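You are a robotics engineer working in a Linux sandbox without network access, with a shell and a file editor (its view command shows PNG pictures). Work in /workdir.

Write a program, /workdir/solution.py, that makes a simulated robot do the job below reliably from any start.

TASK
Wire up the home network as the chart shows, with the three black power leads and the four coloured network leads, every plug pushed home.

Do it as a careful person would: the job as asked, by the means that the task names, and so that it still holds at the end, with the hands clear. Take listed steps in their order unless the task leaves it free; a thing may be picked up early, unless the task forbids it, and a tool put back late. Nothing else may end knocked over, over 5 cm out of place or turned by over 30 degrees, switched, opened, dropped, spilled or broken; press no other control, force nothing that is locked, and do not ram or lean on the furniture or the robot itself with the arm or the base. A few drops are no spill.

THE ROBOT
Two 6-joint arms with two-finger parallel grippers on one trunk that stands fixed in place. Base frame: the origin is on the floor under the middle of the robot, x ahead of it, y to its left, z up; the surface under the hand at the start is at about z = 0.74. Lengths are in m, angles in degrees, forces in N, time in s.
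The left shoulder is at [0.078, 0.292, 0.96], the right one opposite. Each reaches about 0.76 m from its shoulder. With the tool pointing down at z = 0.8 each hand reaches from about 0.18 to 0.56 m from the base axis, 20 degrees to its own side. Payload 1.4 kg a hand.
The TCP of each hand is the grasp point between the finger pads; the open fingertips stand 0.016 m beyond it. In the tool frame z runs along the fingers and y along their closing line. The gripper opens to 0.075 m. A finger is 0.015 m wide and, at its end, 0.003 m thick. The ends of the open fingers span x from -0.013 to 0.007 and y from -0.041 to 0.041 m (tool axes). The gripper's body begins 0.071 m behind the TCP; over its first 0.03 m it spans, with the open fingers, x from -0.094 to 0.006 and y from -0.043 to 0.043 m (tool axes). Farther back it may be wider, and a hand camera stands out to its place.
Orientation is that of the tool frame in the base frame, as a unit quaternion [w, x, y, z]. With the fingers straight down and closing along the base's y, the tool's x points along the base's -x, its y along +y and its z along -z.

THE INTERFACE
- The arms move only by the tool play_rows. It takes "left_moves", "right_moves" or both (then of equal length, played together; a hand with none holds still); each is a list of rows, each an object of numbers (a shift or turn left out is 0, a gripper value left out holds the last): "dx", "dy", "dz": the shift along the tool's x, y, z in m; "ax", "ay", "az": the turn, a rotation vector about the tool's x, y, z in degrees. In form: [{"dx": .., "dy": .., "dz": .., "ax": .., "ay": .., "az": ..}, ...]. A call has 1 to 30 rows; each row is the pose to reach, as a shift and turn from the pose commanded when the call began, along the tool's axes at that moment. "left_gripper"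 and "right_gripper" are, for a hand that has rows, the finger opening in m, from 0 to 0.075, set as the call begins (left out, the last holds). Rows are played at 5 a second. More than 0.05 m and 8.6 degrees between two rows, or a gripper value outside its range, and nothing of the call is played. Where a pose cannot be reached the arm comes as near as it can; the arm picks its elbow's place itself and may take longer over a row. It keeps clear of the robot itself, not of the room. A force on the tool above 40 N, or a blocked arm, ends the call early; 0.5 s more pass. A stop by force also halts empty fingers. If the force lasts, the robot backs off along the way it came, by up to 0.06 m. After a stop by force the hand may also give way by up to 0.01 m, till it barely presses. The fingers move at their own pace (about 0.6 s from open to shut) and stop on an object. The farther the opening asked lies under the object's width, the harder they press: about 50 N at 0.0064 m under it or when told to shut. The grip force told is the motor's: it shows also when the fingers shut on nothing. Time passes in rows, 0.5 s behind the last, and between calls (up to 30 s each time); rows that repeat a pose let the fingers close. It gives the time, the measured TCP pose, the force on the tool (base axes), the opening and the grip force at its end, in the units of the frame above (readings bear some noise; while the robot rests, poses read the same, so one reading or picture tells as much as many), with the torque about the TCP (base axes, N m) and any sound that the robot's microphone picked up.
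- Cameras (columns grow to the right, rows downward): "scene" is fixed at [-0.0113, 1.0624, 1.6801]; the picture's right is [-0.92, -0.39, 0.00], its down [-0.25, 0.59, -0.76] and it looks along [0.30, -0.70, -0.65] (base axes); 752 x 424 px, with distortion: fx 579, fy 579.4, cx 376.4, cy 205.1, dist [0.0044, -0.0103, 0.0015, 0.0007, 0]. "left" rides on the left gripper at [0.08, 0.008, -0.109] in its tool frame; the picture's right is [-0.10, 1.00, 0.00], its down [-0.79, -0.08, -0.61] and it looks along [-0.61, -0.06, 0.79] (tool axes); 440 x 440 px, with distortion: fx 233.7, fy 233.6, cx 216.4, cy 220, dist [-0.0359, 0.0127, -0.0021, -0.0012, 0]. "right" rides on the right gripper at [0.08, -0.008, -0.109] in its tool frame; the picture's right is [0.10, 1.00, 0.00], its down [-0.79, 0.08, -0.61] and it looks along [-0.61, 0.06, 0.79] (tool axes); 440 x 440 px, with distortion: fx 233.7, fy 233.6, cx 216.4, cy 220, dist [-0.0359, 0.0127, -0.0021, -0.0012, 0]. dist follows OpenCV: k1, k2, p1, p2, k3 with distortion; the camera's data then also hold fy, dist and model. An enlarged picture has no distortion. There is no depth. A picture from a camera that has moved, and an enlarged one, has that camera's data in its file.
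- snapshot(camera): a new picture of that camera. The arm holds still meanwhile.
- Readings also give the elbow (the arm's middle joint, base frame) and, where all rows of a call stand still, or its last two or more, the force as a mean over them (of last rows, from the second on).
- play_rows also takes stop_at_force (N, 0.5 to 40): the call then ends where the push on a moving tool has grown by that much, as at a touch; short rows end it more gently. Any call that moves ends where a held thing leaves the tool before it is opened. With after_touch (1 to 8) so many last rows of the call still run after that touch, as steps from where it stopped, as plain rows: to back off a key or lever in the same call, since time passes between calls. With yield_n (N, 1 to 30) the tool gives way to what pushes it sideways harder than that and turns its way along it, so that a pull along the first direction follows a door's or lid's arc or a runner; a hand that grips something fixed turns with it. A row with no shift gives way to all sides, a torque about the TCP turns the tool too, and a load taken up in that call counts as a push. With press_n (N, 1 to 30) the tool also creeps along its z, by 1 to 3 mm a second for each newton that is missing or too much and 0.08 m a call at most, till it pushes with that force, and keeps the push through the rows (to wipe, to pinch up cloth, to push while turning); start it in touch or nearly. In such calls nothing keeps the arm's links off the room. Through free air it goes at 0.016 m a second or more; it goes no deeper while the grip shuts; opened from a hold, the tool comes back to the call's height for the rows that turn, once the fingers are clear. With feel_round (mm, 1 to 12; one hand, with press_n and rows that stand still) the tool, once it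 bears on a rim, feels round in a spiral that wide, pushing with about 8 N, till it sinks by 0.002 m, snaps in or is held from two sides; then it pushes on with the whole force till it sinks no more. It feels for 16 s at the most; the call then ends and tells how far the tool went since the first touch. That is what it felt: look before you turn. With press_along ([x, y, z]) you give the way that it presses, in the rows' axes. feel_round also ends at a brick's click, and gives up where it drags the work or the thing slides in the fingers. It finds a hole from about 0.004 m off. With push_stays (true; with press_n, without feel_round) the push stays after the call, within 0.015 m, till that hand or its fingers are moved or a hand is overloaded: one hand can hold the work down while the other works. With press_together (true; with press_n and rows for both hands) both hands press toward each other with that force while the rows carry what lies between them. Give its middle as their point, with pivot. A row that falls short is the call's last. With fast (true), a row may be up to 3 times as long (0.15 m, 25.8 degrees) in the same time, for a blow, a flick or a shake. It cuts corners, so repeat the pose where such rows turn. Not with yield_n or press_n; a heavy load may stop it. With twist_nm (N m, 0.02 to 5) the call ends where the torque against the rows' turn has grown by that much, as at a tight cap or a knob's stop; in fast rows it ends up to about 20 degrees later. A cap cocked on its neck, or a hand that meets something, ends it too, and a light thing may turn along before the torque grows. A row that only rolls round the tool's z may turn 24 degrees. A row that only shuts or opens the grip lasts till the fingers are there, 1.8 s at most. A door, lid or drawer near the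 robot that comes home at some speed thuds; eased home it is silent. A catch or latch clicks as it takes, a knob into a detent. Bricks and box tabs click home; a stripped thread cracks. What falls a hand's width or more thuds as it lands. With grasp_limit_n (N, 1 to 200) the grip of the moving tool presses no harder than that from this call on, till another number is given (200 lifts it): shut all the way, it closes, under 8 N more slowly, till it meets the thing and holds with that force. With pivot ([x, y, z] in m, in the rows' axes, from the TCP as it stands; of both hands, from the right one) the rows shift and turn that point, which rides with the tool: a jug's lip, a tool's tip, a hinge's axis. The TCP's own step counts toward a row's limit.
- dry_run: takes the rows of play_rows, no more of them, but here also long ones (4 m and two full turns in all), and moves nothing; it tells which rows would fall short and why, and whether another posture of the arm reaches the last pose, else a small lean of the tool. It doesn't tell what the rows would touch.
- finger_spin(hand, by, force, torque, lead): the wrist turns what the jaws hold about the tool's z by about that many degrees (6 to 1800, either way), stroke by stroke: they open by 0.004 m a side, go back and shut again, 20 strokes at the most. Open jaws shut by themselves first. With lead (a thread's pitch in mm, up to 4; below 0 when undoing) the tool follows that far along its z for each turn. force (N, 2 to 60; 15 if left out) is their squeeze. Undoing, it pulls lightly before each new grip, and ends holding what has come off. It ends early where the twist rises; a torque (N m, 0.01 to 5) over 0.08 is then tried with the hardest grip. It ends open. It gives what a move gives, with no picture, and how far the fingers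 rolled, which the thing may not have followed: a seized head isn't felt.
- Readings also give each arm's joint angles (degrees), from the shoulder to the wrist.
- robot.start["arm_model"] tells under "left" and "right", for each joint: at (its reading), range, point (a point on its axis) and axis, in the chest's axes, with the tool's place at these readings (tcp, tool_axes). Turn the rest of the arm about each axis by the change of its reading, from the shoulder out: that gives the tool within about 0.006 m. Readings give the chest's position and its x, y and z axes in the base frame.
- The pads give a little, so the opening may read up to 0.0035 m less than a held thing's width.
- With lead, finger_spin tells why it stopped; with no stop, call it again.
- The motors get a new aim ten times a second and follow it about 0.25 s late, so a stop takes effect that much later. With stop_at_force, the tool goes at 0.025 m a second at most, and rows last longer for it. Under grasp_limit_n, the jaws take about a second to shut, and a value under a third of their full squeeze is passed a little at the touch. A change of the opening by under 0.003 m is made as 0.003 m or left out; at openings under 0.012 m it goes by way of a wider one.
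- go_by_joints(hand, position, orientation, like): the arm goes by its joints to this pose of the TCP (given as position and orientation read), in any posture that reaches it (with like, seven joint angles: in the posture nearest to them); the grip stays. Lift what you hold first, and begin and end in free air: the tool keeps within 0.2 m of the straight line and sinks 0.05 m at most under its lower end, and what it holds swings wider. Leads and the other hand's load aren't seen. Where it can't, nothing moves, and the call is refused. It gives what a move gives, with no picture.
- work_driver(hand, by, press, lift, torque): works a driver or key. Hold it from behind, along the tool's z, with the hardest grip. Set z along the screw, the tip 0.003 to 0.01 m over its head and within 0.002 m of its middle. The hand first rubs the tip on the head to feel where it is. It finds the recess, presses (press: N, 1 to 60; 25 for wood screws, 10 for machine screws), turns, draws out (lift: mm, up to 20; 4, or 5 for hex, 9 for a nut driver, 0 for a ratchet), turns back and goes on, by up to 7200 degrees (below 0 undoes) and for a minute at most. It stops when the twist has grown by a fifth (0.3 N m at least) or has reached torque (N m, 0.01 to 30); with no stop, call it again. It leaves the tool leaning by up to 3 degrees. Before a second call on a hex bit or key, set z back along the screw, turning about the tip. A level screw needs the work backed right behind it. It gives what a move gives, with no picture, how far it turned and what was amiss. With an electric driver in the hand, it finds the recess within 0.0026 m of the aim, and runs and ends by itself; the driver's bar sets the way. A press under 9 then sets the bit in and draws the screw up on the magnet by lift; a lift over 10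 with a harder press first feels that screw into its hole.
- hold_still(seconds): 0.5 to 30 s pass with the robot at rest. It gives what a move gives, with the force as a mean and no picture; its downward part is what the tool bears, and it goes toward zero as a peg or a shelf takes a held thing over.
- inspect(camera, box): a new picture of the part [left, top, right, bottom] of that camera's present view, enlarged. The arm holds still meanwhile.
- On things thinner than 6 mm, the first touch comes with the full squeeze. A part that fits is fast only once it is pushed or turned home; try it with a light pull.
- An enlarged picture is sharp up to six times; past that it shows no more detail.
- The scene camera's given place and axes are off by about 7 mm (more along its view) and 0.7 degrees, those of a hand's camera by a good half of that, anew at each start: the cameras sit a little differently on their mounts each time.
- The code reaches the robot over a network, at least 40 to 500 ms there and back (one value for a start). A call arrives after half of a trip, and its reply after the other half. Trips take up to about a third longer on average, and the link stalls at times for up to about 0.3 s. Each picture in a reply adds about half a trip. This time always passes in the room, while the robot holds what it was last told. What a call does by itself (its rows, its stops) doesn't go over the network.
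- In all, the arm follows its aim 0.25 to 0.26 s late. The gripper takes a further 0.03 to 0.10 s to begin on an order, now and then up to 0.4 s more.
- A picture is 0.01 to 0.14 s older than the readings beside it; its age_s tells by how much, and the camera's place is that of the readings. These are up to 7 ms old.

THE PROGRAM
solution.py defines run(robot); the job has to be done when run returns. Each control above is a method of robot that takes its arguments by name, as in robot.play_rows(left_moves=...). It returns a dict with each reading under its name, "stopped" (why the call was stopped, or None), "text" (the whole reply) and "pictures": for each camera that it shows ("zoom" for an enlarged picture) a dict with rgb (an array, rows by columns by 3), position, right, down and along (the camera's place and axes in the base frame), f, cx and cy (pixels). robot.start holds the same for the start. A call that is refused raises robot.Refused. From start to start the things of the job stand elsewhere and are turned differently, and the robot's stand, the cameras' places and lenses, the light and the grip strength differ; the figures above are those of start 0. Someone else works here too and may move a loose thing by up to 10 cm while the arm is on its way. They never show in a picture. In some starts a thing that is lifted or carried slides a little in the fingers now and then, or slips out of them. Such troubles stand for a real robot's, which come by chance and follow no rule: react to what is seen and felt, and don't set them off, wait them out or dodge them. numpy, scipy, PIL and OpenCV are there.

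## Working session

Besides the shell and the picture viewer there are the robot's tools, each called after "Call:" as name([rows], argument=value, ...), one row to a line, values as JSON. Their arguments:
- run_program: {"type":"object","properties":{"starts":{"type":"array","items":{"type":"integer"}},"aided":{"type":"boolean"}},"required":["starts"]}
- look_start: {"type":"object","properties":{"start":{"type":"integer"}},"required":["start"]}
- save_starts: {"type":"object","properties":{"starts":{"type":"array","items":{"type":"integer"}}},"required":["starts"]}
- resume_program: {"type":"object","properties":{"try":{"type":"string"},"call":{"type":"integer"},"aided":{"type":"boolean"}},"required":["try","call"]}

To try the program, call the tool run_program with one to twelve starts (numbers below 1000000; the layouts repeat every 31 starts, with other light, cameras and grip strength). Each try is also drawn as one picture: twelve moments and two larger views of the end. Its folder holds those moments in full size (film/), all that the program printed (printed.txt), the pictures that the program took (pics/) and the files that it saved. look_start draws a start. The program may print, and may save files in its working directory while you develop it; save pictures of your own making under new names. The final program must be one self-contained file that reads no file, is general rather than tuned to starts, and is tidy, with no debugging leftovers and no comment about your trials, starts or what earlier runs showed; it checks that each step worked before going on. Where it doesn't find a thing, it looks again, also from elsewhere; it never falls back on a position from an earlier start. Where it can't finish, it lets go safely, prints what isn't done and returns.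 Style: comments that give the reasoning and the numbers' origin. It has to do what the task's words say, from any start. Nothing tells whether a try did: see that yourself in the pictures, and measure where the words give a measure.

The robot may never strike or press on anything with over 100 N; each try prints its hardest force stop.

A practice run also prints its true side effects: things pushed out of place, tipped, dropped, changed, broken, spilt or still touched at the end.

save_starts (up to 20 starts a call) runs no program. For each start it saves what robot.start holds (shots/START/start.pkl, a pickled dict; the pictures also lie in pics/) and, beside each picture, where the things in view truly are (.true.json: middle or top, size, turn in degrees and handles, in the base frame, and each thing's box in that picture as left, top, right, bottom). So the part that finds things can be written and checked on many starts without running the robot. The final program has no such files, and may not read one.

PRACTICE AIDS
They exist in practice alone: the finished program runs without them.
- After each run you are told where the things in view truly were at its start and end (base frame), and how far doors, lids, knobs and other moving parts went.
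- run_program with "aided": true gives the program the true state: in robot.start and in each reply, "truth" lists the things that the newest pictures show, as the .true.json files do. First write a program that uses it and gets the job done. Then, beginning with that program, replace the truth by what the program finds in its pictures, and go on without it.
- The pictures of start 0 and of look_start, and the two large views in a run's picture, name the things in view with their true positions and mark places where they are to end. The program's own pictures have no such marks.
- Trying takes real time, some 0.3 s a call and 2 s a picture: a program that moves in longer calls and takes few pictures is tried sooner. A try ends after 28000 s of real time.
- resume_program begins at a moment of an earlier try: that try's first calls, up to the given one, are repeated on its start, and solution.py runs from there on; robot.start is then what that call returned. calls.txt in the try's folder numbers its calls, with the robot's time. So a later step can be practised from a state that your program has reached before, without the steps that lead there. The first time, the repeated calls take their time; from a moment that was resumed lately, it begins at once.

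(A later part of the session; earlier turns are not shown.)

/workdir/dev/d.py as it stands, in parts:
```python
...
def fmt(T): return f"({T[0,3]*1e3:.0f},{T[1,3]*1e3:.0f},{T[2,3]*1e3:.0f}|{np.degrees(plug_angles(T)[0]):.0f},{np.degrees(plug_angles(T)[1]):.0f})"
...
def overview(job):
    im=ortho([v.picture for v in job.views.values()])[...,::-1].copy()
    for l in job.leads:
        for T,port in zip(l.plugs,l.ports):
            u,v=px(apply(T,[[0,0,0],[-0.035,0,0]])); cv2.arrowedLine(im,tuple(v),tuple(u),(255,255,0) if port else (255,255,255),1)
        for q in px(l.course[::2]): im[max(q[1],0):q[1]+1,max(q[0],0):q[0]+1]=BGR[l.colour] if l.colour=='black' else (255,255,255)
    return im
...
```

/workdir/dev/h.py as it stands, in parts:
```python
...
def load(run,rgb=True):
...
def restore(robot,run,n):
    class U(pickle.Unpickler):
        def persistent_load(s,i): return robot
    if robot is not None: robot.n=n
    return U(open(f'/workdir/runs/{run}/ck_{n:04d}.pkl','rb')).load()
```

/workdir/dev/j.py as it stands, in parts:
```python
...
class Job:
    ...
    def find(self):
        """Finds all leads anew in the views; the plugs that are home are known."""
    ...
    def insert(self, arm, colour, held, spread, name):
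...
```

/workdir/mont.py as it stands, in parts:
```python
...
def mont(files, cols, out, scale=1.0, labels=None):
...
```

```bash
cd /workdir/dev; cat s.py e7.py h.py t19.py
```

```text
from k import *
from itertools import combinations

TABLE_EDGE = -0.262
COLOURS = ("red", "yellow", "green", "blue", "black")
CABLE_LENGTH, CABLE_STEP = 0.312, 0.006
BOOT_END = np.array([-35.2 * MM, 0, 0])

def ramp(value, low, high):
    return np.clip((value - low) / (high - low), 0, 1)

def norm(v):
    return np.linalg.norm(v, axis=-1)

def box_corners(x0, x1, y0, y1, z0, z1):
    return np.array([(x, y, z) for x in (x0, x1) for y in (y0, y1) for z in (z0, z1)], float)

class Light(Picture):  #DEV
    def __init__(self, p): self.__dict__.update(p.__getstate__())  #DEV
    def sees(self, pixels): return sample(self.free, pixels) > 0  #DEV
    def __setstate__(self, state): self.__dict__.update(state)  #DEV
    def full(self):  #DEV
        p = Picture.__new__(Picture); p.__setstate__(dict(self.__dict__)); return p  #DEV
CHROMA = {"red": 0.9, "yellow": 1.0, "green": 0.52, "blue": 0.7}

class View:
    """A picture with its camera's place in the rack's frame, sorted into the leads' colours."""

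    def __init__(self, picture):
        self.camera = picture.camera
        self.picture = Light(picture)  #DEV
        camera = self.camera
        height, width = picture.free.shape
        K = np.array([[picture.focal[0], 0, picture.centre[0]], [0, picture.focal[1], picture.centre[1]], [0, 0, 1]])
        self.matrix = (K @ inverse(camera)[:3]).astype(np.float32)
        grid = np.dstack([*np.meshgrid(np.arange(width), np.arange(height)), np.ones((height, width))]) @ np.linalg.inv(K).T
        source = picture.project(grid)
        log, free = sample(picture.log, source), picture.sees(source)
        free[[0, -1]] = free[:, [0, -1]] = False
        rays = grid @ camera[:3, :3].T
        ground = camera[:3, 3] - rays * (camera[2, 3] / np.minimum(rays[..., 2:], -0.05))
        def covered(corners):
            mask = np.zeros((height, width), np.uint8)
            cv2.fillConvexPoly(mask, cv2.convexHull(np.clip(self.pixels(corners), -5000, 5000).round().astype(np.int32)), 1)
            return mask > 0
        board = covered(box_corners(BOARD_X - MM, 0.1, -BOARD_Y, BOARD_Y, -MM, BOARD_Z + MM))
        dark = {name: covered(box_corners(-MM, 0.1, (DEVICES[name][1] - 11) * MM, (DEVICES[name][0] + 11) * MM, BOARD_Z - MM, TOP_Z + MM))
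                for name in ("router", "switch")}
        table = free & (ground[..., 0] > TABLE_EDGE) & (ground[..., 0] < 0) & (np.abs(ground[..., 1]) < 0.45)
        light = log.mean(2)
        chroma = log - light[..., None]
        chroma = chroma - (np.median(chroma[table], 0) if table.any() else 0)
        strength = norm(chroma)
        shares = {}
        for colour in COLOURS[:4]:
            along = chroma @ unit(HUES[colour] - HUES[colour].mean())
            behind = 0.42 * (board if colour == "yellow" else dark["switch"] if colour == "blue" else 0)
            shares[colour] = ramp((along - behind) / CHROMA[colour], 0.15, 0.52) * ramp(along / (strength + 1e-6), 0.8, 0.92)
        coloured = np.max(list(shares.values()), 0)
        size = 2 * int(0.012 * picture.focal[0] / max(camera[2, 3], 0.15)) + 1
        ambient = cv2.morphologyEx(light, cv2.MORPH_CLOSE, cv2.getStructuringElement(cv2.MORPH_ELLIPSE, (size, size)))
        shares["black"] = ramp(ambient - light, 0.15, 0.5) * ramp(strength, 0.3, 0.15)
        shade = ramp(np.percentile(light[table], 70) - light, 0.35, 0.7) if table.any() else 0
        trust = free * ramp(np.abs(ground[..., 1] - camera[1, 3]), 0.3, 0.15)
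        self.maps, self.ground_y = {}, ground[..., 1].astype(np.float16)
        for colour, share in shares.items():
            hidden = np.clip(np.maximum(coloured, shares["black"] * 0.7) - share, 0, 1)
            weight = trust * (1 - 0.85 * hidden)
            if colour == "black":
                weight = weight * (ground[..., 0] > TABLE_EDGE + 3 * MM) * ~(dark["router"] | dark["switch"] | board) * (1 - 0.65 * shade * (1 - share))
            self.maps[colour] = (255 * np.dstack([share * weight, weight])).astype(np.uint8)

    def forget(self, low, high):
        self.gone = getattr(self, "gone", []) + [(low, high)]  #DEV
        for values in self.maps.values():
            values[(self.ground_y > low) & (self.ground_y < high)] = 0

    def __getstate__(self): return (self.picture, getattr(self, "gone", []))  #DEV
    def __setstate__(self, state): self.__init__(state[0].full() if isinstance(state[0], Light) else state[0]); [self.forget(*g) for g in state[1]]  #DEV

    def pixels(self, points):
        seen = np.asarray(points, np.float32) @ self.matrix[:, :3].T + self.matrix[:, 3]
        return seen[..., :2] / np.maximum(seen[..., 2:], 0.01)

def vote(samples):
    """From -1 (bare in the views that see a point) to 1 (of that colour in all of them).
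    One view alone says nothing about depth, so the strongest yes counts only in part."""
    yes, weight = np.moveaxis(np.sum(samples, 0, dtype=np.float32), -1, 0) / 255
    strongest = np.max([values[..., 0] for values in samples], 0) * np.float32(0.7 / 255)
    return (2 * yes - weight - strongest) / (weight - strongest + 0.35)

def evidence(views, colour, points):
    return vote([sample(view.maps[colour], view.pixels(points)) for view in views])

def nearest_views(views, point, count):
    return sorted(views, key=lambda view: abs(view.camera[1, 3] - point[1]))[:count]

def heading(yaw, pitch):
    return np.stack([np.cos(yaw) * np.cos(pitch), np.sin(yaw) * np.cos(pitch), np.sin(pitch)], -1)

def plug_pose(middle, yaw, pitch=0.0, roll=0.0):
    rotation = Rotation.from_euler("ZYX", [yaw, -pitch, roll]).as_matrix()
    return pose(rotation, middle - rotation @ PLUG_MIDDLE)

def plug_angles(plug):
    yaw, pitch, roll = Rotation.from_matrix(plug[:3, :3]).as_euler("ZYX")
    return yaw, -pitch, roll

# Spots along and across a plug's outline, from the body's middle, and whether they are of its colour.
TEMPLATE = np.array([(x, y, 1) for x in (8.5, 4, 0, -4, -8.5) for y in (-4.2, 0, 4.2)] + [(x, 0, 1) for x in (-14, -18, -22, -26, -30)]
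                    + [(x, y, -1) for x in (8, 0, -8) for y in (-10.5, 10.5)] + [(x, y, -1) for x in (-21, -28) for y in (-6.5, 6.5)]
                    + [(x, y, -1) for x in (19, 23) for y in (-5.5, 5.5)] + [(28, 0, -1), (32, 0, -1)])

def plug_likeness(views, colour, states):
    """States hold the body's middle, yaw and pitch."""
    axis = heading(states[:, 3], states[:, 4])
    samples = []
    for view in views:
        across = unit(np.cross(axis, states[:, :3] - view.camera[:3, 3]))
        points = states[:, None, :3] + MM * (TEMPLATE[:, :1] * axis[:, None] + TEMPLATE[:, 1:2] * across[:, None])
        samples.append(sample(view.maps[colour], view.pixels(points)))
    value = vote(samples)
    return np.where(TEMPLATE[:, 2] > 0, value, -0.7 * value).mean(1)

def find_plugs(views, colour, count, y_range=(-0.55, 0.55)):
    """Likely loose plugs of that colour, the best first, as (likeness, pose)."""
    x, y, z = np.arange(-0.3, 0.0, 0.003), np.arange(*y_range, 0.003), MM * np.array([6, 11, 17, 24, 32, 41, 51])
    grid = np.stack(np.meshgrid(x, y, z, indexing="ij"), -1).astype(np.float32)
    volume = cv2.GaussianBlur(evidence(views, colour, grid), (0, 0), 1.1) - 2 * z.astype(np.float32)
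    top, level = volume.max(2), volume.argmax(2)
    peaks = np.argwhere((top == cv2.dilate(top, np.ones((5, 5)))) & (top > 0))
    rng, found = np.random.default_rng(0), []
    for i, j in sorted(peaks, key=lambda at: -top[tuple(at)])[:3 * count]:
        middle = grid[i, j, level[i, j]].astype(float)
        near = nearest_views(views, middle, 5)
        states = np.c_[np.tile(middle, (720, 1)), np.linspace(-np.pi, np.pi, 720), np.zeros(720)]
        for spread in (1, 0.7, 0.5, 0.3, 0.15):
            states += spread * rng.normal(size=states.shape) * [3 * MM, 3 * MM, 3 * MM, 0.12, 0.15] * (np.arange(len(states)) % 10 > 0)[:, None]
            states[:, 2] = np.maximum(states[:, 2], 6 * MM + 12 * MM * np.abs(states[:, 4]))
            score = plug_likeness(near, colour, states) - 2 * (states[:, 2] - 6 * MM) - 0.05 * np.abs(states[:, 4])
            # Both ways round are kept: the cable decides later which end is the nose.
            order = np.argsort(-score)
            same = np.cos(states[order, 3] - states[order[0], 3]) > 0
            best = [order[same][:10], order[~same][:10]]
            leaders = [(score[side[0]], states[side[0]]) for side in best if len(side)]
            states = np.repeat(states[np.concatenate(best)], 20, 0)
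        found += leaders
    plugs = []
    for score, state in sorted(found, key=lambda f: -f[0]):
        plug = plug_pose(state[:3], state[3], state[4])
        if score > 0.25 and not any(same_body(plug, other) and plug[:3, 0] @ other[:3, 0] > 0 for _, other in plugs):
            plugs.append((score, plug))
    return plugs[:count]

def same_body(a, b):
    spine = np.outer([-24, -18, -12, -6, 0], [MM, 0, 0])
    return norm(apply(a, spine)[:, None] - apply(b, spine)).min() < 6.5 * MM

def rest_cost(points):
    """A cable likes to lie on the table, and can't be inside the rack."""
    return 2 * np.abs(points[..., 2] - 2 * MM) + (points[..., 2] / 0.13) ** 2 + 2 * ((points[..., 0] > 0.004) & (points[..., 2] < TOP_Z) & (np.abs(points[..., 1]) < BOARD_Y))

STRAIN = 2.0

def follow(views, colour, plug):
    """Beam search along the cable from a plug: the best few courses of each length, as (score, points)."""
    width = 200
    yaw, pitch, _ = plug_angles(plug)
    bends = np.radians([(a, b) for a in (0, -4, 4, -9, 9, -16, 16, -26, 26) for b in (0, -7, 7, -16, 16)])
    strain = (bends ** 2).sum(1) * STRAIN
    courses, angles, score = apply(plug, BOOT_END + [[CABLE_STEP, 0, 0], [0, 0, 0]])[None], np.array([[yaw + np.pi, -pitch]]), np.zeros(1)
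    found = [(0.0, courses[0])]
    for count in range(1, 37):
        parent = np.repeat(np.arange(len(courses)), len(bends))
        angles = (angles[:, None] + bends).reshape(-1, 2)
        at = courses[parent, -1] + CABLE_STEP * heading(*angles.T)
        grounded = (at[:, 2] < 2 * MM) & (at[:, 0] > TABLE_EDGE)
        at[grounded, 2], angles[grounded, 1] = 2 * MM, 0
        score = score[parent] + evidence(nearest_views(views, at[0], 6), colour, at) - np.tile(strain, len(score)) - rest_cost(at)
        order = np.argsort(-score)[:10 * width]
        def distinct(size, count):
            cells = np.round(np.c_[at[order] / size, angles[order] / size * 0.015]).astype(int) @ 409 ** np.arange(5)
            return order[np.sort(np.unique(cells, return_index=True)[1])[:count]]
        if count % 2 == 0:
            found += [(score[i], np.vstack([courses[parent[i]], at[i]])) for i in distinct(0.012, 4)]
        keep = distinct(0.004, width)
        courses, angles, score = np.concatenate([courses[parent[keep]], at[keep, None]], 1), angles[keep], score[keep]
    return found

def join(views, colour, first, second):
    """The best whole cable from the courses that leave two plugs, with a smooth bridge of the length that is left between them."""
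    def ends(found):
        return (np.array([s for s, _ in found]), np.array([c[-1] for _, c in found]), unit(np.array([c[-1] - c[-2] for _, c in found])),
                np.array([len(c) - 2 for _, c in found]) * CABLE_STEP)
    (s0, p0, d0, l0), (s1, p1, d1, l1) = ends(first), ends(second)
    left = CABLE_LENGTH - l0[:, None] - l1
    i, j = np.nonzero((left > 0.02) & (norm(p0[:, None] - p1) < left + 0.012))
    if not len(i):
        return -1.0, None
    best = np.argsort(-(s0[i] + s1[j] + 0.4 * left[i, j] / CABLE_STEP))[:1500]
    i, j = i[best], j[best]
    left, t = left[i, j], np.linspace(0, 1, 17)[:, None]
    chord = p0[i, None] + (3 * t ** 2 - 2 * t ** 3) * (p1[j] - p0[i])[:, None]
    bulge = t * (1 - t) ** 2 * d0[i, None] + t ** 2 * (1 - t) * d1[j, None]
    size = left.copy()
    for _ in range(5):
        bridge = chord + size[:, None, None] * bulge
        size = np.clip(size + 1.5 * (left - norm(np.diff(bridge, axis=1)).sum(1)), 0.9 * left, 2.2 * left)
    bridge[..., 2] = np.where(bridge[..., 0] > TABLE_EDGE, np.maximum(bridge[..., 2], 2 * MM), bridge[..., 2])
    links = np.diff(bridge, axis=1)
    steps = norm(links) / CABLE_STEP
    bends = norm(np.diff(np.concatenate([d0[i, None], unit(links), -d1[j, None]], 1), axis=1))
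    middles = bridge[:, 1:] - links / 2
    score = (s0[i] + s1[j] + ((evidence(views, colour, middles) - rest_cost(middles)) * steps).sum(1)
             - STRAIN * (bends ** 2).sum(1) / steps.mean(1) - ((steps.sum(1) * CABLE_STEP - left) / 0.008) ** 2)
    k = score.argmax()
    course = np.vstack([first[i[k]][1][1:-1], bridge[k], second[j[k]][1][-2:0:-1]])
    run = np.r_[0, np.cumsum(norm(np.diff(course, axis=0)))]
    return score[k] * CABLE_STEP / CABLE_LENGTH, np.column_stack([np.interp(np.linspace(0, run[-1], 105), run, axis) for axis in course.T])

def find_leads(views, colour, count, plugs):
    """The likeliest count leads between the plugs (likeness, pose), as (score, index, index, course), and their lead over the next best choice."""
    courses = [follow(views, colour, plug) for _, plug in plugs]
    leads = []
    for a, b in combinations(range(len(plugs)), 2):
        if not same_body(plugs[a][1], plugs[b][1]):
            score, course = join(nearest_views(views, (plugs[a][1][:3, 3] + plugs[b][1][:3, 3]) / 2, 7), colour, courses[a], courses[b])
            if course is not None:
                leads.append((score + (plugs[a][0] + plugs[b][0]) / 2, a, b, course))
    choices = []
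    for choice in combinations(sorted(leads, key=lambda lead: -lead[0])[:25], count):
        ends = [end for lead in choice for end in lead[1:3]]
        if len(set(ends)) == len(ends) and not any(same_body(plugs[a][1], plugs[b][1]) for a, b in combinations(ends, 2)):
            choices.append((sum(lead[0] for lead in choice), choice))
    choices.sort(key=lambda choice: -choice[0])
    return (choices[0][1], choices[0][0] - (choices[1][0] if len(choices) > 1 else 0)) if choices else ([], 0)
from d import *
import sys
sys.path.insert(0,'/workdir'); from mont import mont
def scene(job,robot,point,half=0.16):
    p=Picture(job.robot.start['pictures']['scene']) if 'scene' in (job.robot.start.get('pictures') or {}) else None
    if not hasattr(job,'scene'): job.scene=Picture(robot.snapshot(camera='scene')['pictures']['scene'])
    p=job.scene; L=apply(inverse(p.reported)@job.belief.rack(),point); c=p.project(L); r=half/np.linalg.norm(L)*p.focal[0]
    return robot.inspect(camera='scene',box=[int(c[0]-r),int(c[1]-r),int(c[0]+r),int(c[1]+r)])['pictures']['zoom']['rgb'][...,::-1]
def run(robot):
    robot=Logged(robot); job=restore(robot,'020_start9',72); job.__class__=Dev
    lead=next(l for l in job.leads if l.colour=='yellow'); c=lead.course
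    along=unit(c[49]-c[55]); yaw=np.arctan2(along[1],along[0]); 
    if yaw>0: yaw-=np.pi
    arm=job.arms[0]; frame=pose(turn([0,0,yaw]),np.r_[c[52,:2],0.000]); g=Grasp(frame,pinch(0,False),0.018,0,0)
    mid=(lead.plugs[0][:3,3]+lead.plugs[1][:3,3])/2
    print(c[52],np.degrees(yaw),mid)
    job.use(arm).travel(shifted(g.tool,z=0.05),grip=0.018); arm.see_rack([arm.snapshot()],job.rack_edges())
    arm.go(shifted(g.tool,z=0.015)); arm.settle(shifted(g.tool,z=0.015),(2,2,3),3); arm.go(g.tool,step=0.008); arm.settle(shifted(g.tool,z=-0.7*MM),(2,2,0.7),3)
    arm.grip(0); arm.grip(0); print('gap',arm.gap)
    look=np.r_[(c[52,:2]+mid[:2])/2,0.08]; ims=[scene(job,robot,look)]
    R=g.tool[:3,:3]; p0=g.tool[:3,3]; d=np.r_[unit(mid[:2]-p0[:2]),0]; L=0.17
    for a in (30,60,90):
        a=np.radians(a); arm.go(pose(R,p0+0.7*L*(1-np.cos(a))*d+[0,0,L*np.sin(a)]),step=0.015); ims.append(scene(job,robot,look))
    top=p0+0.7*L*d+[0,0,L+0.03]; arm.go(pose(R,top)); ims.append(scene(job,robot,look))
    for t in (80,155):
        T=pose(turn([0,0,np.radians(t)])@R,top); print(arm.reading_for(T)[1]); arm.go(T); ims.append(scene(job,robot,look))
    R=T[:3,:3]; d2=-turn([0,0,np.radians(155)])@d; base=top*[1,1,0]+[0,0,p0[2]]
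    for a in (70,45,20,0):
        a=np.radians(a); T=pose(R,base-0.7*L*np.cos(a)*d2+[0,0,L*np.sin(a)]); print(arm.reading_for(T)[1]); arm.go(T,step=0.015); ims.append(scene(job,robot,look))
    job.let_go(arm); ims.append(scene(job,robot,look))
    mont(ims,4,'/workdir/tmp/a.png',380/ims[0].shape[1])
"""Development harness: logs every call, simple absolute moves."""
import numpy as np, time, os, sys, pickle, json, cv2
from scipy.spatial.transform import Rotation as Rot
def q2R(q): return Rot.from_quat([q[1],q[2],q[3],q[0]]).as_matrix()
DOWN=np.diag([-1.,1.,-1.])
def toolR(yaw,pitch=0.,roll=0.):
    return Rot.from_euler('ZXY',[yaw,roll,-pitch],degrees=True).as_matrix()@DOWN
class Logged:
    def __init__(s,robot):
        s._r=robot; s.Refused=robot.Refused; s.start=robot.start; s._f=open('log.pkl','wb'); s._seen=set(os.listdir('pics')) if os.path.isdir('pics') else set(); s.n=0
        s._dump('start',{},robot.start,sorted(s._seen))
    def _dump(s,name,kw,r,files):
        r=dict(r)
        if r.get('pictures'):
            P={}
            for c,p in r['pictures'].items():
                p={k:v for k,v in p.items() if k!='rgb'}
                f=[x for x in files if x.endswith(c+'.png')]
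                p['file']=f[-1] if f else None
                P[c]=p
            r['pictures']=P
        pickle.dump((name,kw,r),s._f); s._f.flush()
    def __getattr__(s,name):
        def call(**kw):
            try: r=getattr(s._r,name)(**kw)
            except s.Refused as e:
                s._dump(name,kw,{'refused':str(e)},[]); raise
            s.n+=1
            now=set(os.listdir('pics')); new=sorted(now-s._seen); s._seen=now
            s._dump(name,kw,r,new); return r
        return call
def load(run,rgb=True):
    L=[]
    with open(f'{run}/log.pkl','rb') as f:
        while True:
            try: L.append(pickle.load(f))
            except EOFError: break
    if rgb:
        for n,kw,r in L:
            for c,p in (r.get('pictures') or {}).items():
                if p['file']: p['rgb']=cv2.imread(f"{run}/pics/{p['file']}")[...,::-1].copy()
    return L
class Arms:
    def __init__(s,robot):
        s.r=robot; st=robot.start; s.last=st
        s.cmd={h:(np.array(st[h+'_position']),q2R(st[h+'_orientation'])) for h in ('left','right')}
    def move(s,h,p,R=None,step=0.03,hold=0,show=True,**kw):
        p0,R0=s.cmd[h]
        if R is None: R=R0
        d=R0.T@(np.array(p)-p0); rv=Rot.from_matrix(R0.T@R).as_rotvec(degrees=True)
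        n=int(max(np.ceil(np.linalg.norm(d)/step),np.ceil(np.linalg.norm(rv)/7),1))
        rows=[dict(zip(('dx','dy','dz','ax','ay','az'),map(float,np.r_[d,rv]*(k+1)/n))) for k in range(n)]
        rows+=[rows[-1]]*hold
        if 'grip' in kw: kw[h+'_gripper']=kw.pop('grip')
        r=s.r.play_rows(**{h+'_moves':rows},**kw); s.last=r
        s.cmd[h]=(np.array(p,float),R)
        if show: s.show(h,r,'move')
        return r
    def show(s,h,r,tag=''):
        p,R=s.cmd[h]
        e=np.array(r[h+'_position'])-p; er=Rot.from_matrix(q2R(r[h+'_orientation'])@R.T).as_rotvec(degrees=True)
        extra=[l for l in r['text'].split('\n') if not l.startswith(('left_','right_','clock','chest')) and 'joints allow' not in l]
        print(f"#{getattr(s.r,'n','')} t{r['clock']} {tag} {h} cmd {np.round(p,4)} err {np.round(e*1e3,1)} {np.round(er,1)} F {r[h+'_force']} gap {r[h+'_finger_gap']} {r[h+'_finger_force']} {r['stopped']} {extra}")
class _P(pickle.Pickler):
    def persistent_id(s,o): return 'robot' if isinstance(o,Logged) else None
def checkpoint(robot,obj,tag=''):
    with open(f'ck_{robot.n:04d}.pkl','wb') as f: _P(f).dump(obj)

def restore(robot,run,n):
    class U(pickle.Unpickler):
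        def persistent_load(s,i): return robot
    if robot is not None: robot.n=n
    return U(open(f'/workdir/runs/{run}/ck_{n:04d}.pkl','rb')).load()
from t18 import *
import io,contextlib,time
k.DEBUG=True
for run in sys.argv[1:]:
    class J(Job):
        def note(s,*w): print('|',end='')
    buf=io.StringIO(); t=time.time()
    with contextlib.redirect_stdout(buf): job=J(Replay(run)); job.begin()
    out=[]
    for l in buf.getvalue().split('\n'):
        w=l.replace('|','').split()
        if l.startswith('|'): out.append('|')
        if w: out.append(f"{w[4][2:]}/{float(w[6]):.0f}{'' if w[-1]=='True' else 'X'}")
    print(run[4:],' '.join(out),round(time.time()-t))
```

```bash
cd /workdir/dev; cat > t22.py <<'E'
from d import *
import sys
sys.path.insert(0,'/workdir'); from mont import mont
ims=[]
for run in sys.argv[1:]:
    n=int(sorted(glob.glob(f'/workdir/runs/{run}/ck_*.pkl'))[0][-8:-4]); job=restore(None,run,n); job.__class__=Dev
    if not job.leads: job.find()
    ims.append(overview(job))
    for l in job.leads:
        if l.colour!='black': print(run,l.colour,[fmt(p) for p in l.plugs],np.round(l.course[[26,40,52,64,78]]*1e3).astype(int).tolist())
mont(ims,1,'/workdir/tmp/a.png',1)
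E
rm -f ../tmp/a.png; python t22.py 018_start6 020_start9 020_start18
```

```text
018_start6 red ['(-39,298,6|13,0)', '(-59,349,9|40,-8)'] [[-149, 273, 2], [-187, 258, 7], [-204, 255, 36], [-181, 268, 55], [-146, 288, 43]]
018_start6 yellow ['(-44,37,6|-14,-0)', '(-60,-15,6|-15,-1)'] [[-154, 41, 16], [-193, 30, 29], [-209, 11, 10], [-197, -17, 12], [-162, -23, 28]]
018_start6 green ['(-98,-327,6|-49,-1)', '(-134,-356,7|-44,2)'] [[-174, -243, 8], [-201, -212, 11], [-234, -212, 6], [-240, -245, 2], [-217, -279, 2]]
018_start6 blue ['(-54,-198,6|9,-0)', '(-42,-250,6|11,0)'] [[-166, -216, 4], [-207, -226, 5], [-218, -259, 6], [-195, -281, 6], [-154, -273, 2]]
020_start9 red ['(-81,311,6|15,0)', '(-96,357,6|15,1)'] [[-187, 274, 2], [-227, 264, 3], [-255, 283, 11], [-243, 312, 3], [-205, 329, 2]]
020_start9 yellow ['(-104,-56,6|-32,-0)', '(-90,-11,6|4,-0)'] [[-197, 10, 4], [-237, 23, 6], [-262, 1, 6], [-245, -28, 6], [-204, -22, 6]]
020_start9 green ['(-146,-309,6|-41,0)', '(-188,-344,6|-40,-0)'] [[-227, -230, 6], [-257, -201, 9], [-290, -204, 1], [-297, -237, -5], [-273, -270, 2]]
020_start9 blue ['(-143,-196,7|-9,-0)', '(-155,-155,6|30,-0)'] [[-256, -179, 14], [-298, -173, 7], [-316, -199, 5], [-293, -225, 3], [-254, -213, 4]]
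020_start18 red ['(-70,291,6|4,-0)', '(-75,346,6|6,0)'] [[-182, 278, 4], [-223, 277, 4], [-246, 303, 7], [-228, 330, 7], [-187, 338, 6]]
020_start18 yellow ['(-99,52,6|3,0)', '(-99,105,6|2,-1)'] [[-212, 41, 2], [-253, 46, 2], [-274, 73, 2], [-255, 100, 4], [-213, 99, 8]]
020_start18 green ['(-155,-323,6|-0,-9)', '(-161,-353,8|-31,0)'] [[-266, -326, 3], [-307, -324, -1], [-318, -292, 2], [-292, -273, 5], [-254, -291, 3]]
020_start18 blue ['(-117,-232,6|10,-0)', '(-129,-181,6|11,-0)'] [[-227, -259, 7], [-267, -270, 2], [-291, -248, 0], [-280, -215, 2], [-240, -203, 4]]
```

View /workdir/tmp/a.png

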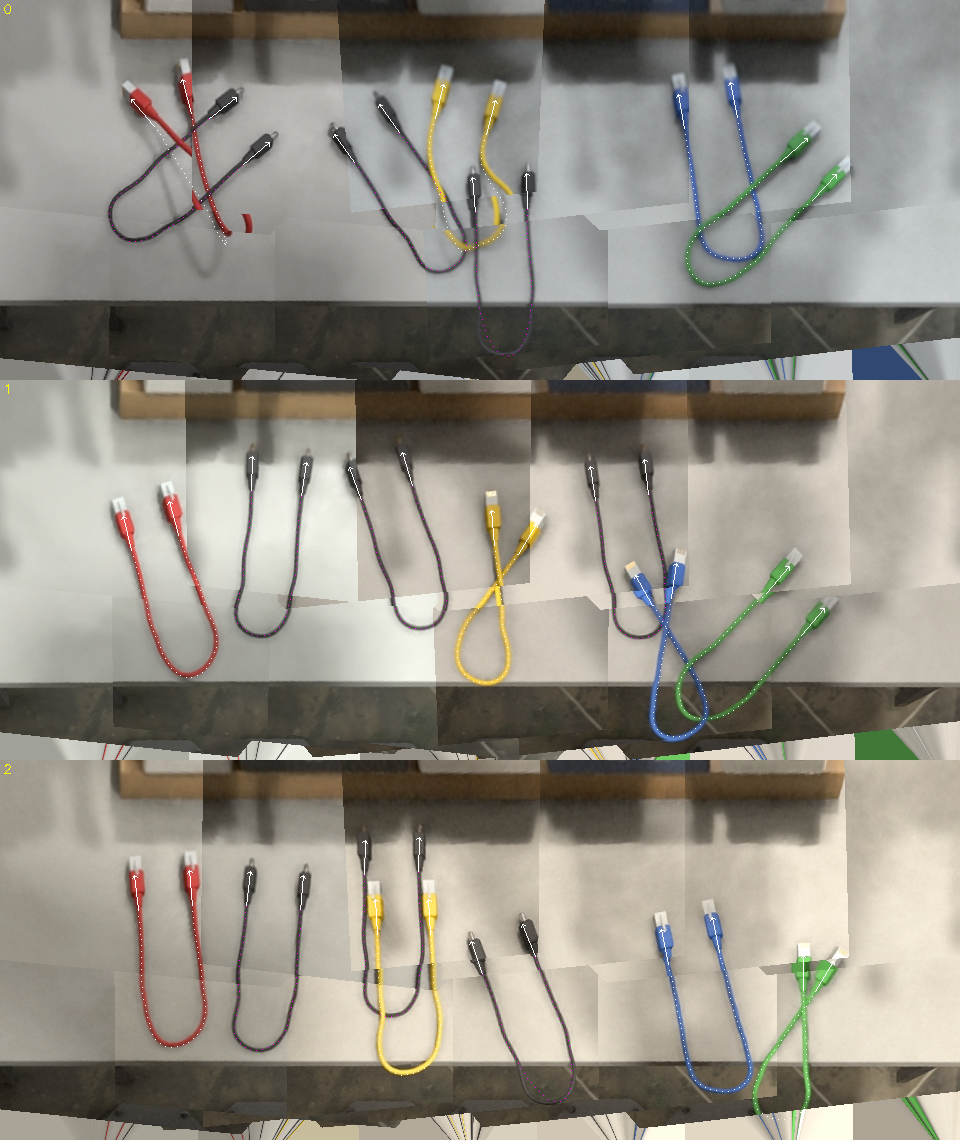

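```bash
cd /workdir/runs; ls; sed -n 1,28p 017_start1/notes.txt | cut -c1-170; python - <<'E'
import glob,re,numpy as np
rows={}
for f in sorted(glob.glob('017_*/notes.txt')):
    col=None;state=None
    for l in open(f):
        w=l.split()
        if len(w)<2: continue
        if w[1]=='PLAN': col='black' if w[2]=='black' else 'net'; k=0; state='look'
        elif w[1]=='shut': state='hand'; k=0
        elif w[1]=='port': state=None
        elif w[1]=='plug' and state:
            rows.setdefault((col,state,min(k,2)),[]).append(float(w[-1])); k+=1
        elif w[1]=='push' and 'HOME' in l: state=None
for k,v in sorted(rows.items()): print(k,len(v),np.round(np.sort(v)[:12],2),np.median(v))
E
```

```text
002_start1
004_start5
005_start5
006_start5
006_start7
007_start5
008_start5
009_start5
010_start5
011_start5
012_start5
013_start5
014_start5
015_start1
015_start12
015_start18
015_start23
015_start26
015_start29
015_start6
015_start9
016_start1
017_start1
017_start12
017_start23
017_start26
017_start29
017_start5
018_start0
018_start10
018_start11
018_start13
018_start14
018_start2
018_start3
018_start4
018_start6
018_start7
018_start8
018_start9
020_start15
020_start16
020_start17
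020_start18
020_start19
020_start20
020_start21
020_start22
020_start24
020_start9
021_start9
#24 calibrated 111111111 [ 0.5   0.08  0.74 -0.  ]
#47 calibrated 111111111 [0.5  0.09 0.73 0.02]
#72 PLAN black backup 5V left 0.0 (-57,-69,6|-23,0) other (-79,-119,6|-25,-0)
#75   plug [-56.2 -68.6   6.4][-22.9  -1.1  -0.1] hand [  3.9   1.1 -90.7][ 0.4 -0.6 -0.1] 0.96
#78   plug [-56.1 -68.4   6.5][-22.8  -1.1  -0.1] hand [ -1.5   1.9 -34.7][ 0.3 -0.2 -0.3] 0.9
#78 grasp 0.0 0.028 0.0 0.0
#85 shut 0.0109 [ 1.6 -0.8  0.8] [ 2.2 -0.7  0.2]
#87   plug [-62.9 -69.   35. ][-23.   -0.5  -0.4] hand [-0.8  0.  -1.1][ 0.2  0.2 -0.1] 0.97
#89   plug [-58.5 -40.7  52.9][ 0.2 -0.  -0. ] hand [-0.7 -0.  -1.1][ 0.1  0.2 -0.3] 0.95
#99 push backup 5V HOME 24 [-2.5, 1.8, 0.2] [8.0, 2.5, 2.5] [-17.    2.5  -4. ]
#108 PLAN black switch 5V right 0.0 (-78,-119,6|-28,0) other (0,-41,45|0,-0)
#112   plug [ -76.2 -118.7    6.5][-27.4  -0.1  -0.1] hand [  2.   -1.6 -86.8][ 0.   0.2 -0.3] 0.95
#115   plug [ -76.1 -118.5    6.9][-27.5  -0.2  -0.2] hand [  1.1   0.9 -35.9][ 0.2 -0.2 -0. ] 0.86
#115 grasp 0.0 0.028 0.0 0.0
#122 shut 0.0109 [-0.1 -0.7 -0.3] [-1.5 -1.3  1.2]
#124   plug [ -86.5 -117.3   35.5][-27.1  -0.   -0.1] hand [0.3 0.  0.9][0.1 0.5 0. ] 0.45
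#126   plug [ -53.7 -101.5   54.1][-0.3  0.   0.1] hand [ 0.6 -0.2  1.8][ 0.3  0.  -0. ] 0.47
#138 push switch 5V HOME 20 [-4.0, -1.9, 0.6] [5.4, -2.2, 1.9] [-19.9  -4.1   0.1]
#150 PLAN black router 12V left 0.0 (-83,203,6|-3,0) other (-89,150,6|-8,-0)
#153   plug [-80.3 202.7   6.7][-3.5 -0.2 -0.1] hand [  0.6  -5.1 -88.8][-2.  -0.6 -0.3] 0.83
#156   plug [-80.2 202.7   6.7][-3.5 -0.7 -0.1] hand [ -0.8   0.3 -35.7][-0.  -0.8 -0.1] 0.84
#156 grasp 0.0 0.028 0.0 0.0
#161 shut 0.0109 [-0.5  0.2  0.2] [-0.5 -0.2  1. ]
#163   plug [-87.6 202.9  38.7][-3.7  1.  -0.1] hand [1.4 0.  0.7][-0.1  1.4 -0.1] 0.99
#165   plug [-56.8 211.4  48.4][-0.5 -0.5  0.3] hand [ 1.6 -0.   0.5][-0.2  1.2 -0.1] 0.61
#182 push router 12V HOME 24 [-2.4, 0.4, 1.1] [8.1, -0.4, 3.6] [-13.3  -0.1  -9. ]
#193 PLAN black backup 12V left 0.12 (-88,146,6|-30,-1) other (0,212,45|0,-0)
#196   plug [-85.4 144.9   6.6][-29.5  -0.5  -0.4] hand [  2.8  -2.3 -89.5][ 1.  -0.1 -0.8] 0.97
('black', 'hand', 0) 38 [0.12 0.14 0.16 0.17 0.19 0.2  0.38 0.43 0.45 0.45 0.46 0.52] 0.675
('black', 'hand', 1) 37 [0.18 0.42 0.45 0.45 0.47 0.47 0.48 0.52 0.54 0.59 0.61 0.68] 0.88
('black', 'hand', 2) 11 [0.44 0.54 0.59 0.6  0.61 0.65 0.75 0.78 0.78 0.83 0.86] 0.65
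('black', 'look', 0) 55 [0.24 0.28 0.28 0.29 0.32 0.33 0.36 0.37 0.41 0.43 0.44 0.45] 0.77
('black', 'look', 1) 47 [0.32 0.39 0.39 0.4  0.42 0.42 0.45 0.48 0.49 0.49 0.5  0.51] 0.81
('net', 'hand', 0) 45 [0.37 0.76 0.8  0.83 0.83 0.83 0.86 0.86 0.87 0.87 0.87 0.88] 0.91
('net', 'hand', 1) 45 [0.46 0.8  0.8  0.83 0.83 0.83 0.84 0.84 0.84 0.86 0.86 0.87] 0.91
('net', 'hand', 2) 7 [0.31 0.38 0.38 0.46 0.55 0.95 1.  ] 0.46
('net', 'look', 0) 46 [0.59 0.7  0.84 0.86 0.89 0.9  0.91 0.91 0.92 0.92 0.92 0.93] 0.96
('net', 'look', 1) 46 [0.59 0.72 0.76 0.86 0.88 0.9  0.9  0.9  0.9  0.9  0.92 0.93] 0.95
```

```bash
cd /workdir/runs; python - <<'E'
import glob,re,numpy as np,cv2,sys
sys.path.insert(0,'/workdir'); from mont import mont
ims=[];labs=[]
for f in sorted(glob.glob('017_*/notes.txt')):
    col=None;state=None
    for l in open(f):
        w=l.split()
        if len(w)<2: continue
        if w[1]=='PLAN': col='black' if w[2]=='black' else 'net'; k=0; state='look'
        elif w[1]=='shut': state='hand'; k=0; gap=w[2]
        elif w[1]=='port': state=None
        elif w[1]=='plug' and state:
            if col=='black' and state=='hand' and k<2 and float(w[-1])<0.55:
                ims.append(cv2.resize(cv2.imread(f.replace('notes.txt',f'plug_{int(w[0][1:]):04d}.jpg')),(240,240))); labs.append(f'{f[9:11]} {w[0]} k{k} {w[-1]} g{gap[3:]}')
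            k+=1
        elif w[1]=='push' and 'HOME' in l: state=None
print(len(ims)); mont(ims[:24],6,'/workdir/tmp/a.png',1,labs[:24])
E
```

```text
21
```

View /workdir/tmp/a.png

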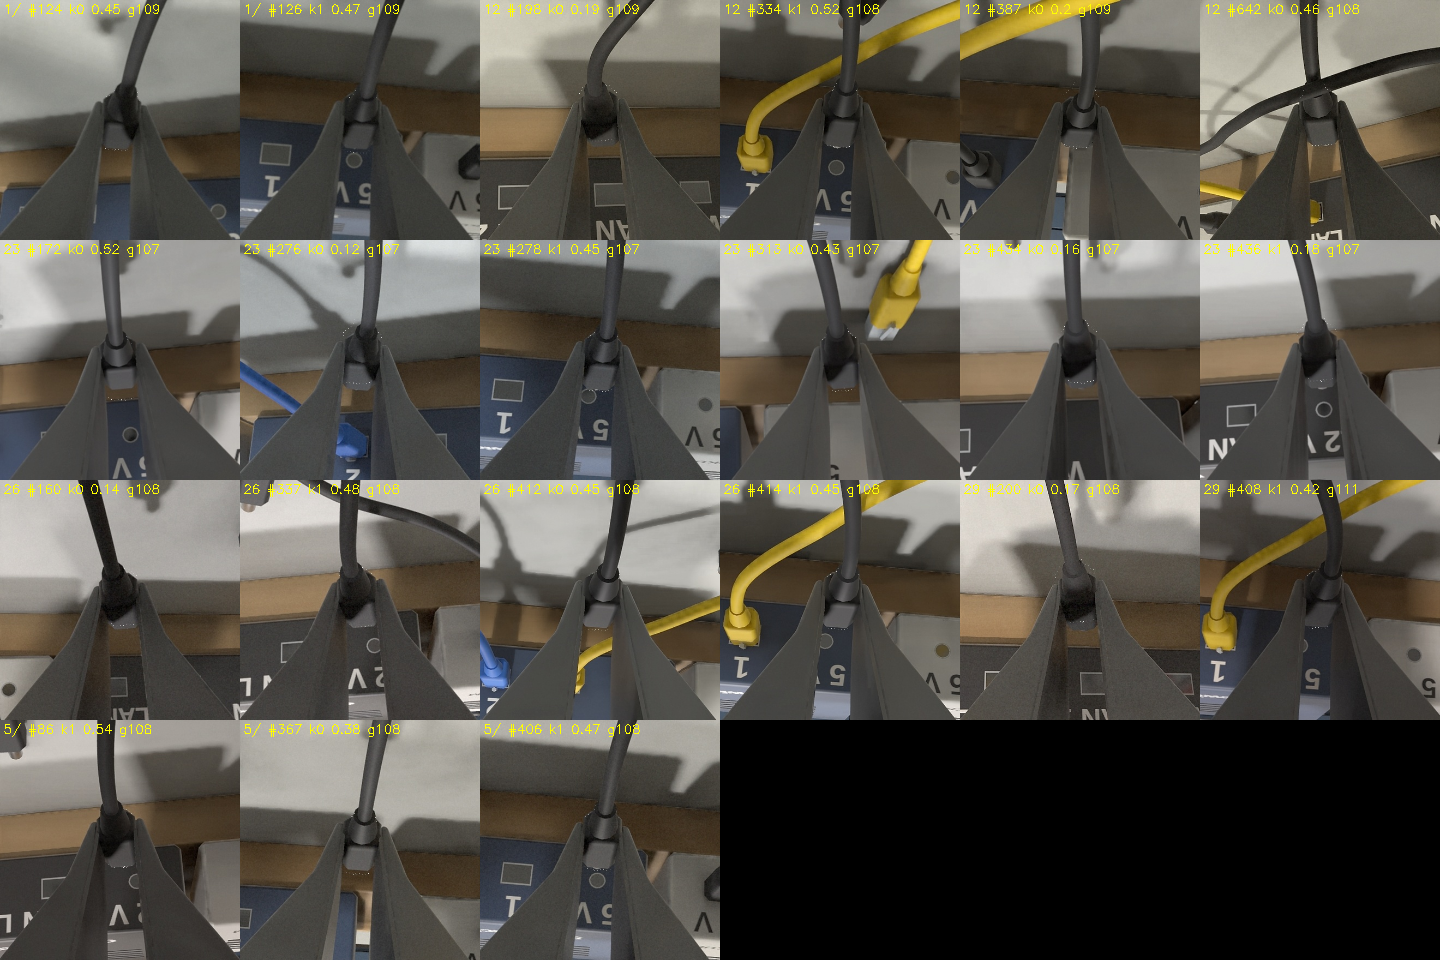

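```bash
cd /workdir/dev; cat e6.py t21.py ed.py; cat ../solution.py; sed -n 1,200p ../runs/017_start29/notes.txt | grep -v ' plug ' | cut -c1-150 | sed -n 30,62p
```

```text
from d import *
import pickle
def run(robot):
    robot=Logged(robot); job=Dev(robot); job.begin(); job.survey(); job.find(); checkpoint(robot,job); n0=robot.n
    out=[]
    items=sorted([(p[1,3],l.colour,p) for l in job.leads for p in l.plugs if l.colour!='black'],key=lambda t:t[0]*-job.out.sign)
    for _,colour,plug in items:
        m=apply(plug,PLUG_MIDDLE)
        arm=job.arms[int(m[1]+job.belief.x[1]<0)]
        for lean in (10,20,30):
            target=tool_pose([m[0]+0.01+0.001*lean,m[1],0.10],0,lean)
            if arm.reaches(target): break
        job.use(arm).travel(target,grip=0.075)
        arm.see_rack([arm.snapshot()],job.rack_edges())
        z=arm.zoom(m,0.04); out.append((robot.n,colour,plug,arm.camera(),z))
    pickle.dump(out,open('looks.pkl','wb')); print('ck',n0,len(out))
from d import *
import pickle,sys,p
sys.path.insert(0,'/workdir'); from mont import mont
p.DEBUG_LATCH=[]
ims=[];labs=[];rows=[];t=time.time()
for f in sorted(glob.glob('/workdir/runs/018_*/looks.pkl')+glob.glob('/workdir/runs/020_*/looks.pkl')):
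    run=f.split('/')[3]
    if run in('018_start2','018_start9'): continue
    for n,colour,plug,cam,z in pickle.load(open(f,'rb')):
        T,_,share,ok=fit_lying_plug(z,inverse(cam)@plug,colour,doubt(5,4,6,3,3,1.2),0.0075)
        roll=np.degrees(plug_angles(cam@T)[2]); s=p.DEBUG_LATCH[-1]; rows.append((s,roll,share))
        if s<0.45 or abs(roll)>12 or share<0.6:
            im=draw(z,[(plug_edges(colour,z,T,6),T,(255,255,255))],1)[...,::-1].copy()
            for q in z.project(apply(T,LATCH)): cv2.circle(im,tuple(q.round().astype(int)),1,(255,0,255),-1)
            ims.append(im[60:380,100:340]); labs.append(f'{run[9:]} s{s:.2f} r{roll:.0f} {share:.2f}')
rows=np.array(rows); print(len(rows),np.percentile(rows,[0,3,6,10,50,90,100],axis=0).T,time.time()-t)
mont(ims[:24],8,'/workdir/tmp/a.png',0.75,labs)
def sub(path,*pairs):
    s=open(path).read()
    for a,b in zip(pairs[::2],pairs[1::2]):
        assert s.count(a)==1,(path,a,s.count(a))
        s=s.replace(a,b)
    open(path,'w').write(s)
def between(path,a,b,new):
    s=open(path).read(); i=s.index(a); j=s.index(b,i) if b else len(s); open(path,'w').write(s[:i]+new+s[j:])
import sys
sys.path.insert(0,"/workdir/dev")
from e7 import run
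#339 push router 12V HOME 20 [-2.9, 0.9, 0.5] [6.0, 1.1, 2.4] [-18.4  -0.2  -0.3]
#348 PLAN black backup 12V left 0.0 (-49,175,6|6,0) other (0,212,45|0,-0)
#354 grasp 0.0 0.028 0.0 0.0
#358 shut 0.0108 [ 1.1 -0.5  0.2] [-0.6  1.   2.8]
#374 push backup 12V HOME 24 [-1.4, 2.4, 0.7] [8.5, 3.0, 2.8] [-14.   -1.3   0.3]
#393 PLAN black switch 5V right 0.0 (-123,-89,6|34,-0) other (-154,-45,6|34,-0)
#400 grasp 0.0 0.028 0.0 0.0
#404 shut 0.0111 [0.3 0.6 0.1] [-1.3 -1.   0.8]
#419 push switch 5V HOME 20 [-2.0, -1.1, 0.5] [6.9, -1.7, 2.2] [-11.9   0.7  -2. ]
#428 PLAN black backup 5V right 0.0 (-157,-35,6|78,-0) other (0,-98,45|0,-0)
#434 grasp 0.0 0.028 0.0 0.0
#439 shut 0.0111 [-1.   0.5  0.3] [-0.4 -0.6  2.8]
#454 push backup 5V HOME 20 [-2.8, -2.3, 0.9] [6.3, -2.8, 2.6] [-16.3  -2.6  -0.2]
#465 PLAN green wall STUDY right 0.32 (-84,-316,7|14,-0) other (-95,-262,6|13,-5)
#471 grasp 0.48 0.022 -0.012 0.216
#476 TROUBLE stopped in row 2 (right hand): the force on the tool passed its limit at 42 N (the readings are from after the stop); the commanded pose 
#484 PLAN red modem LAN left 0.0 (-136,275,6|35,0) other (-88,144,10|3,-1)
#491 grasp 0.0 0.028 0.0 0.0
#495 shut 0.0129 [ 0.2  0.2 -0.1] [ 1.  -0.6  1.8]
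#513 push modem LAN HOME 20 [-1.8, 0.5, 1.0] [6.1, 0.5, 2.8] [-12.6   0.1  -6.7]
#524 PLAN red router WAN left 0.81 (-93,139,10|-57,1) other (0,313,45|0,-0)
#524 shift 0.39 left [-129.  200.   18.] 0.15 [-184.  256.   18.]
#531 pinched 0.003 [-0.5  0.3 -1.4] [-0.2 -0.4  1.4]
#534 laid 0.003
#544 PLAN red router WAN left 0.0 (-230,207,6|-115,-0) other (0,313,45|0,-0)
#550 grasp 0.0 0.028 0.0 0.0
#555 shut 0.0129 [-0.3 -0.6 -0.5] [ 1.9 -0.5  3.2]
#571 push router WAN HOME 20 [-1.8, 0.7, 0.4] [6.5, 0.9, 2.4] [-11.4  -0.9   0.4]
#582 PLAN green wall STUDY right 0.71 (-82,-316,6|14,-0) other (-93,-264,6|12,-6)
#582 shift 0.11 right [-125. -327.   18.] 0.0 [-123. -259.   18.]
#590 pinched 0.003 [-0.6 -0.8 -0.8] [-0.3  0.   1. ]
#593 laid 0.003
#601 find green [(1.09)] 0.01
```

```bash
cd /workdir/runs/017_start29; grep -E '^#(46[5-9]|47[0-9]) ' notes.txt | cut -c1-260; python - <<'E'
import sys; sys.path.insert(0,'/workdir/dev'); sys.path.insert(0,'/workdir')
from h import load; from mont import mont
import cv2,numpy as np
L=load('.',rgb=False)
for i in range(470,480):
    n,kw,r=L[i]; m=kw.get('right_moves'); print(i,n,len(m) if m else '',{k:round(v,4) for k,v in m[-1].items()} if m else '',r.get('right_position'),r.get('right_force'),r.get('right_finger_gap'))
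mont([cv2.imread('plug_0468.jpg'),cv2.imread('plug_0471.jpg'),cv2.imread('top_0465.jpg')[:380,560:940]],3,'/workdir/tmp/a.png',1)
E
```

```text
#465 PLAN green wall STUDY right 0.32 (-84,-316,7|14,-0) other (-95,-262,6|13,-5)
#468   plug [ -80.9 -315.     6.8][15.1 -1.2  0.8] hand [  6.3   0.2 -91. ][ 0.8 -0.3  0.6] 0.95
#471   plug [ -81.  -314.4    6.8][15.  -0.9  0.7] hand [ -1.4   0.3 -35.5][-0.2 -0.1  0.3] 0.94
#471 grasp 0.48 0.022 -0.012 0.216
#476 TROUBLE stopped in row 2 (right hand): the force on the tool passed its limit at 42 N (the readings are from after the stop); the commanded pose is now the measured one
470 snapshot   None None None
471 inspect   None None None
472 play_rows 3 {'dx': 0.024, 'dy': 0.0005, 'dz': 0.0089, 'ax': 0.4343, 'ay': 0.0933, 'az': -0.0292} [0.4394, -0.3442, 0.7783] [-0.7, 0.2, 1.6] 0.0219
473 play_rows 5 {'dx': -0.0012, 'dy': -0.0016, 'dz': 0.0183, 'ax': 0.0435, 'ay': -0.179, 'az': -0.1605} [0.4411, -0.3425, 0.7622] [-12.7, -0.2, 18.6] 0.0216
474 play_rows 2 {'dx': -0.0057, 'dy': -0.0017, 'dz': 0.0023, 'ax': 0.4039, 'ay': -1.2201, 'az': -0.2693} [0.4419, -0.3422, 0.7621] [-15.8, -1.3, 26.3] 0.0216
475 play_rows 2 {'dx': -0.0054, 'dy': -0.0017, 'dz': 0.002, 'ax': 0.2088, 'ay': -1.4436, 'az': -0.4966} [0.4423, -0.3422, 0.7619] [-17.2, -0.6, 29.8] 0.0216
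476 play_rows 2 {'dx': -0.0053, 'dy': -0.0016, 'dz': 0.0017, 'ax': 0.3395, 'ay': -1.4261, 'az': -0.5419} [0.4411, -0.3425, 0.7629] [-2.5, 0.2, 6.5] 0.0219
477 play_rows 3 {'dx': 0.0, 'dy': 0.0, 'dz': 0.0, 'ax': 0.0, 'ay': 0.0, 'az': 0.0} [0.4409, -0.3418, 0.7631] [-4.3, -0.8, 9.1] 0.0249
478 play_rows 4 {'dx': -0.0276, 'dy': 0.0108, 'dz': -0.0913, 'ax': 0.06, 'ay': -0.0072, 'az': -0.03} [0.4121, -0.342, 0.8519] [2.9, 0.3, -1.7] 0.0249
479 play_rows 6 {'dx': 0.0166, 'dy': -0.0171, 'dz': -0.1304, 'ax': 5.5379, 'ay': 26.6977, 'az': 13.942} [0.33, -0.3827, 0.948] [0.1, 1.1, 0.3] 0.0747
```

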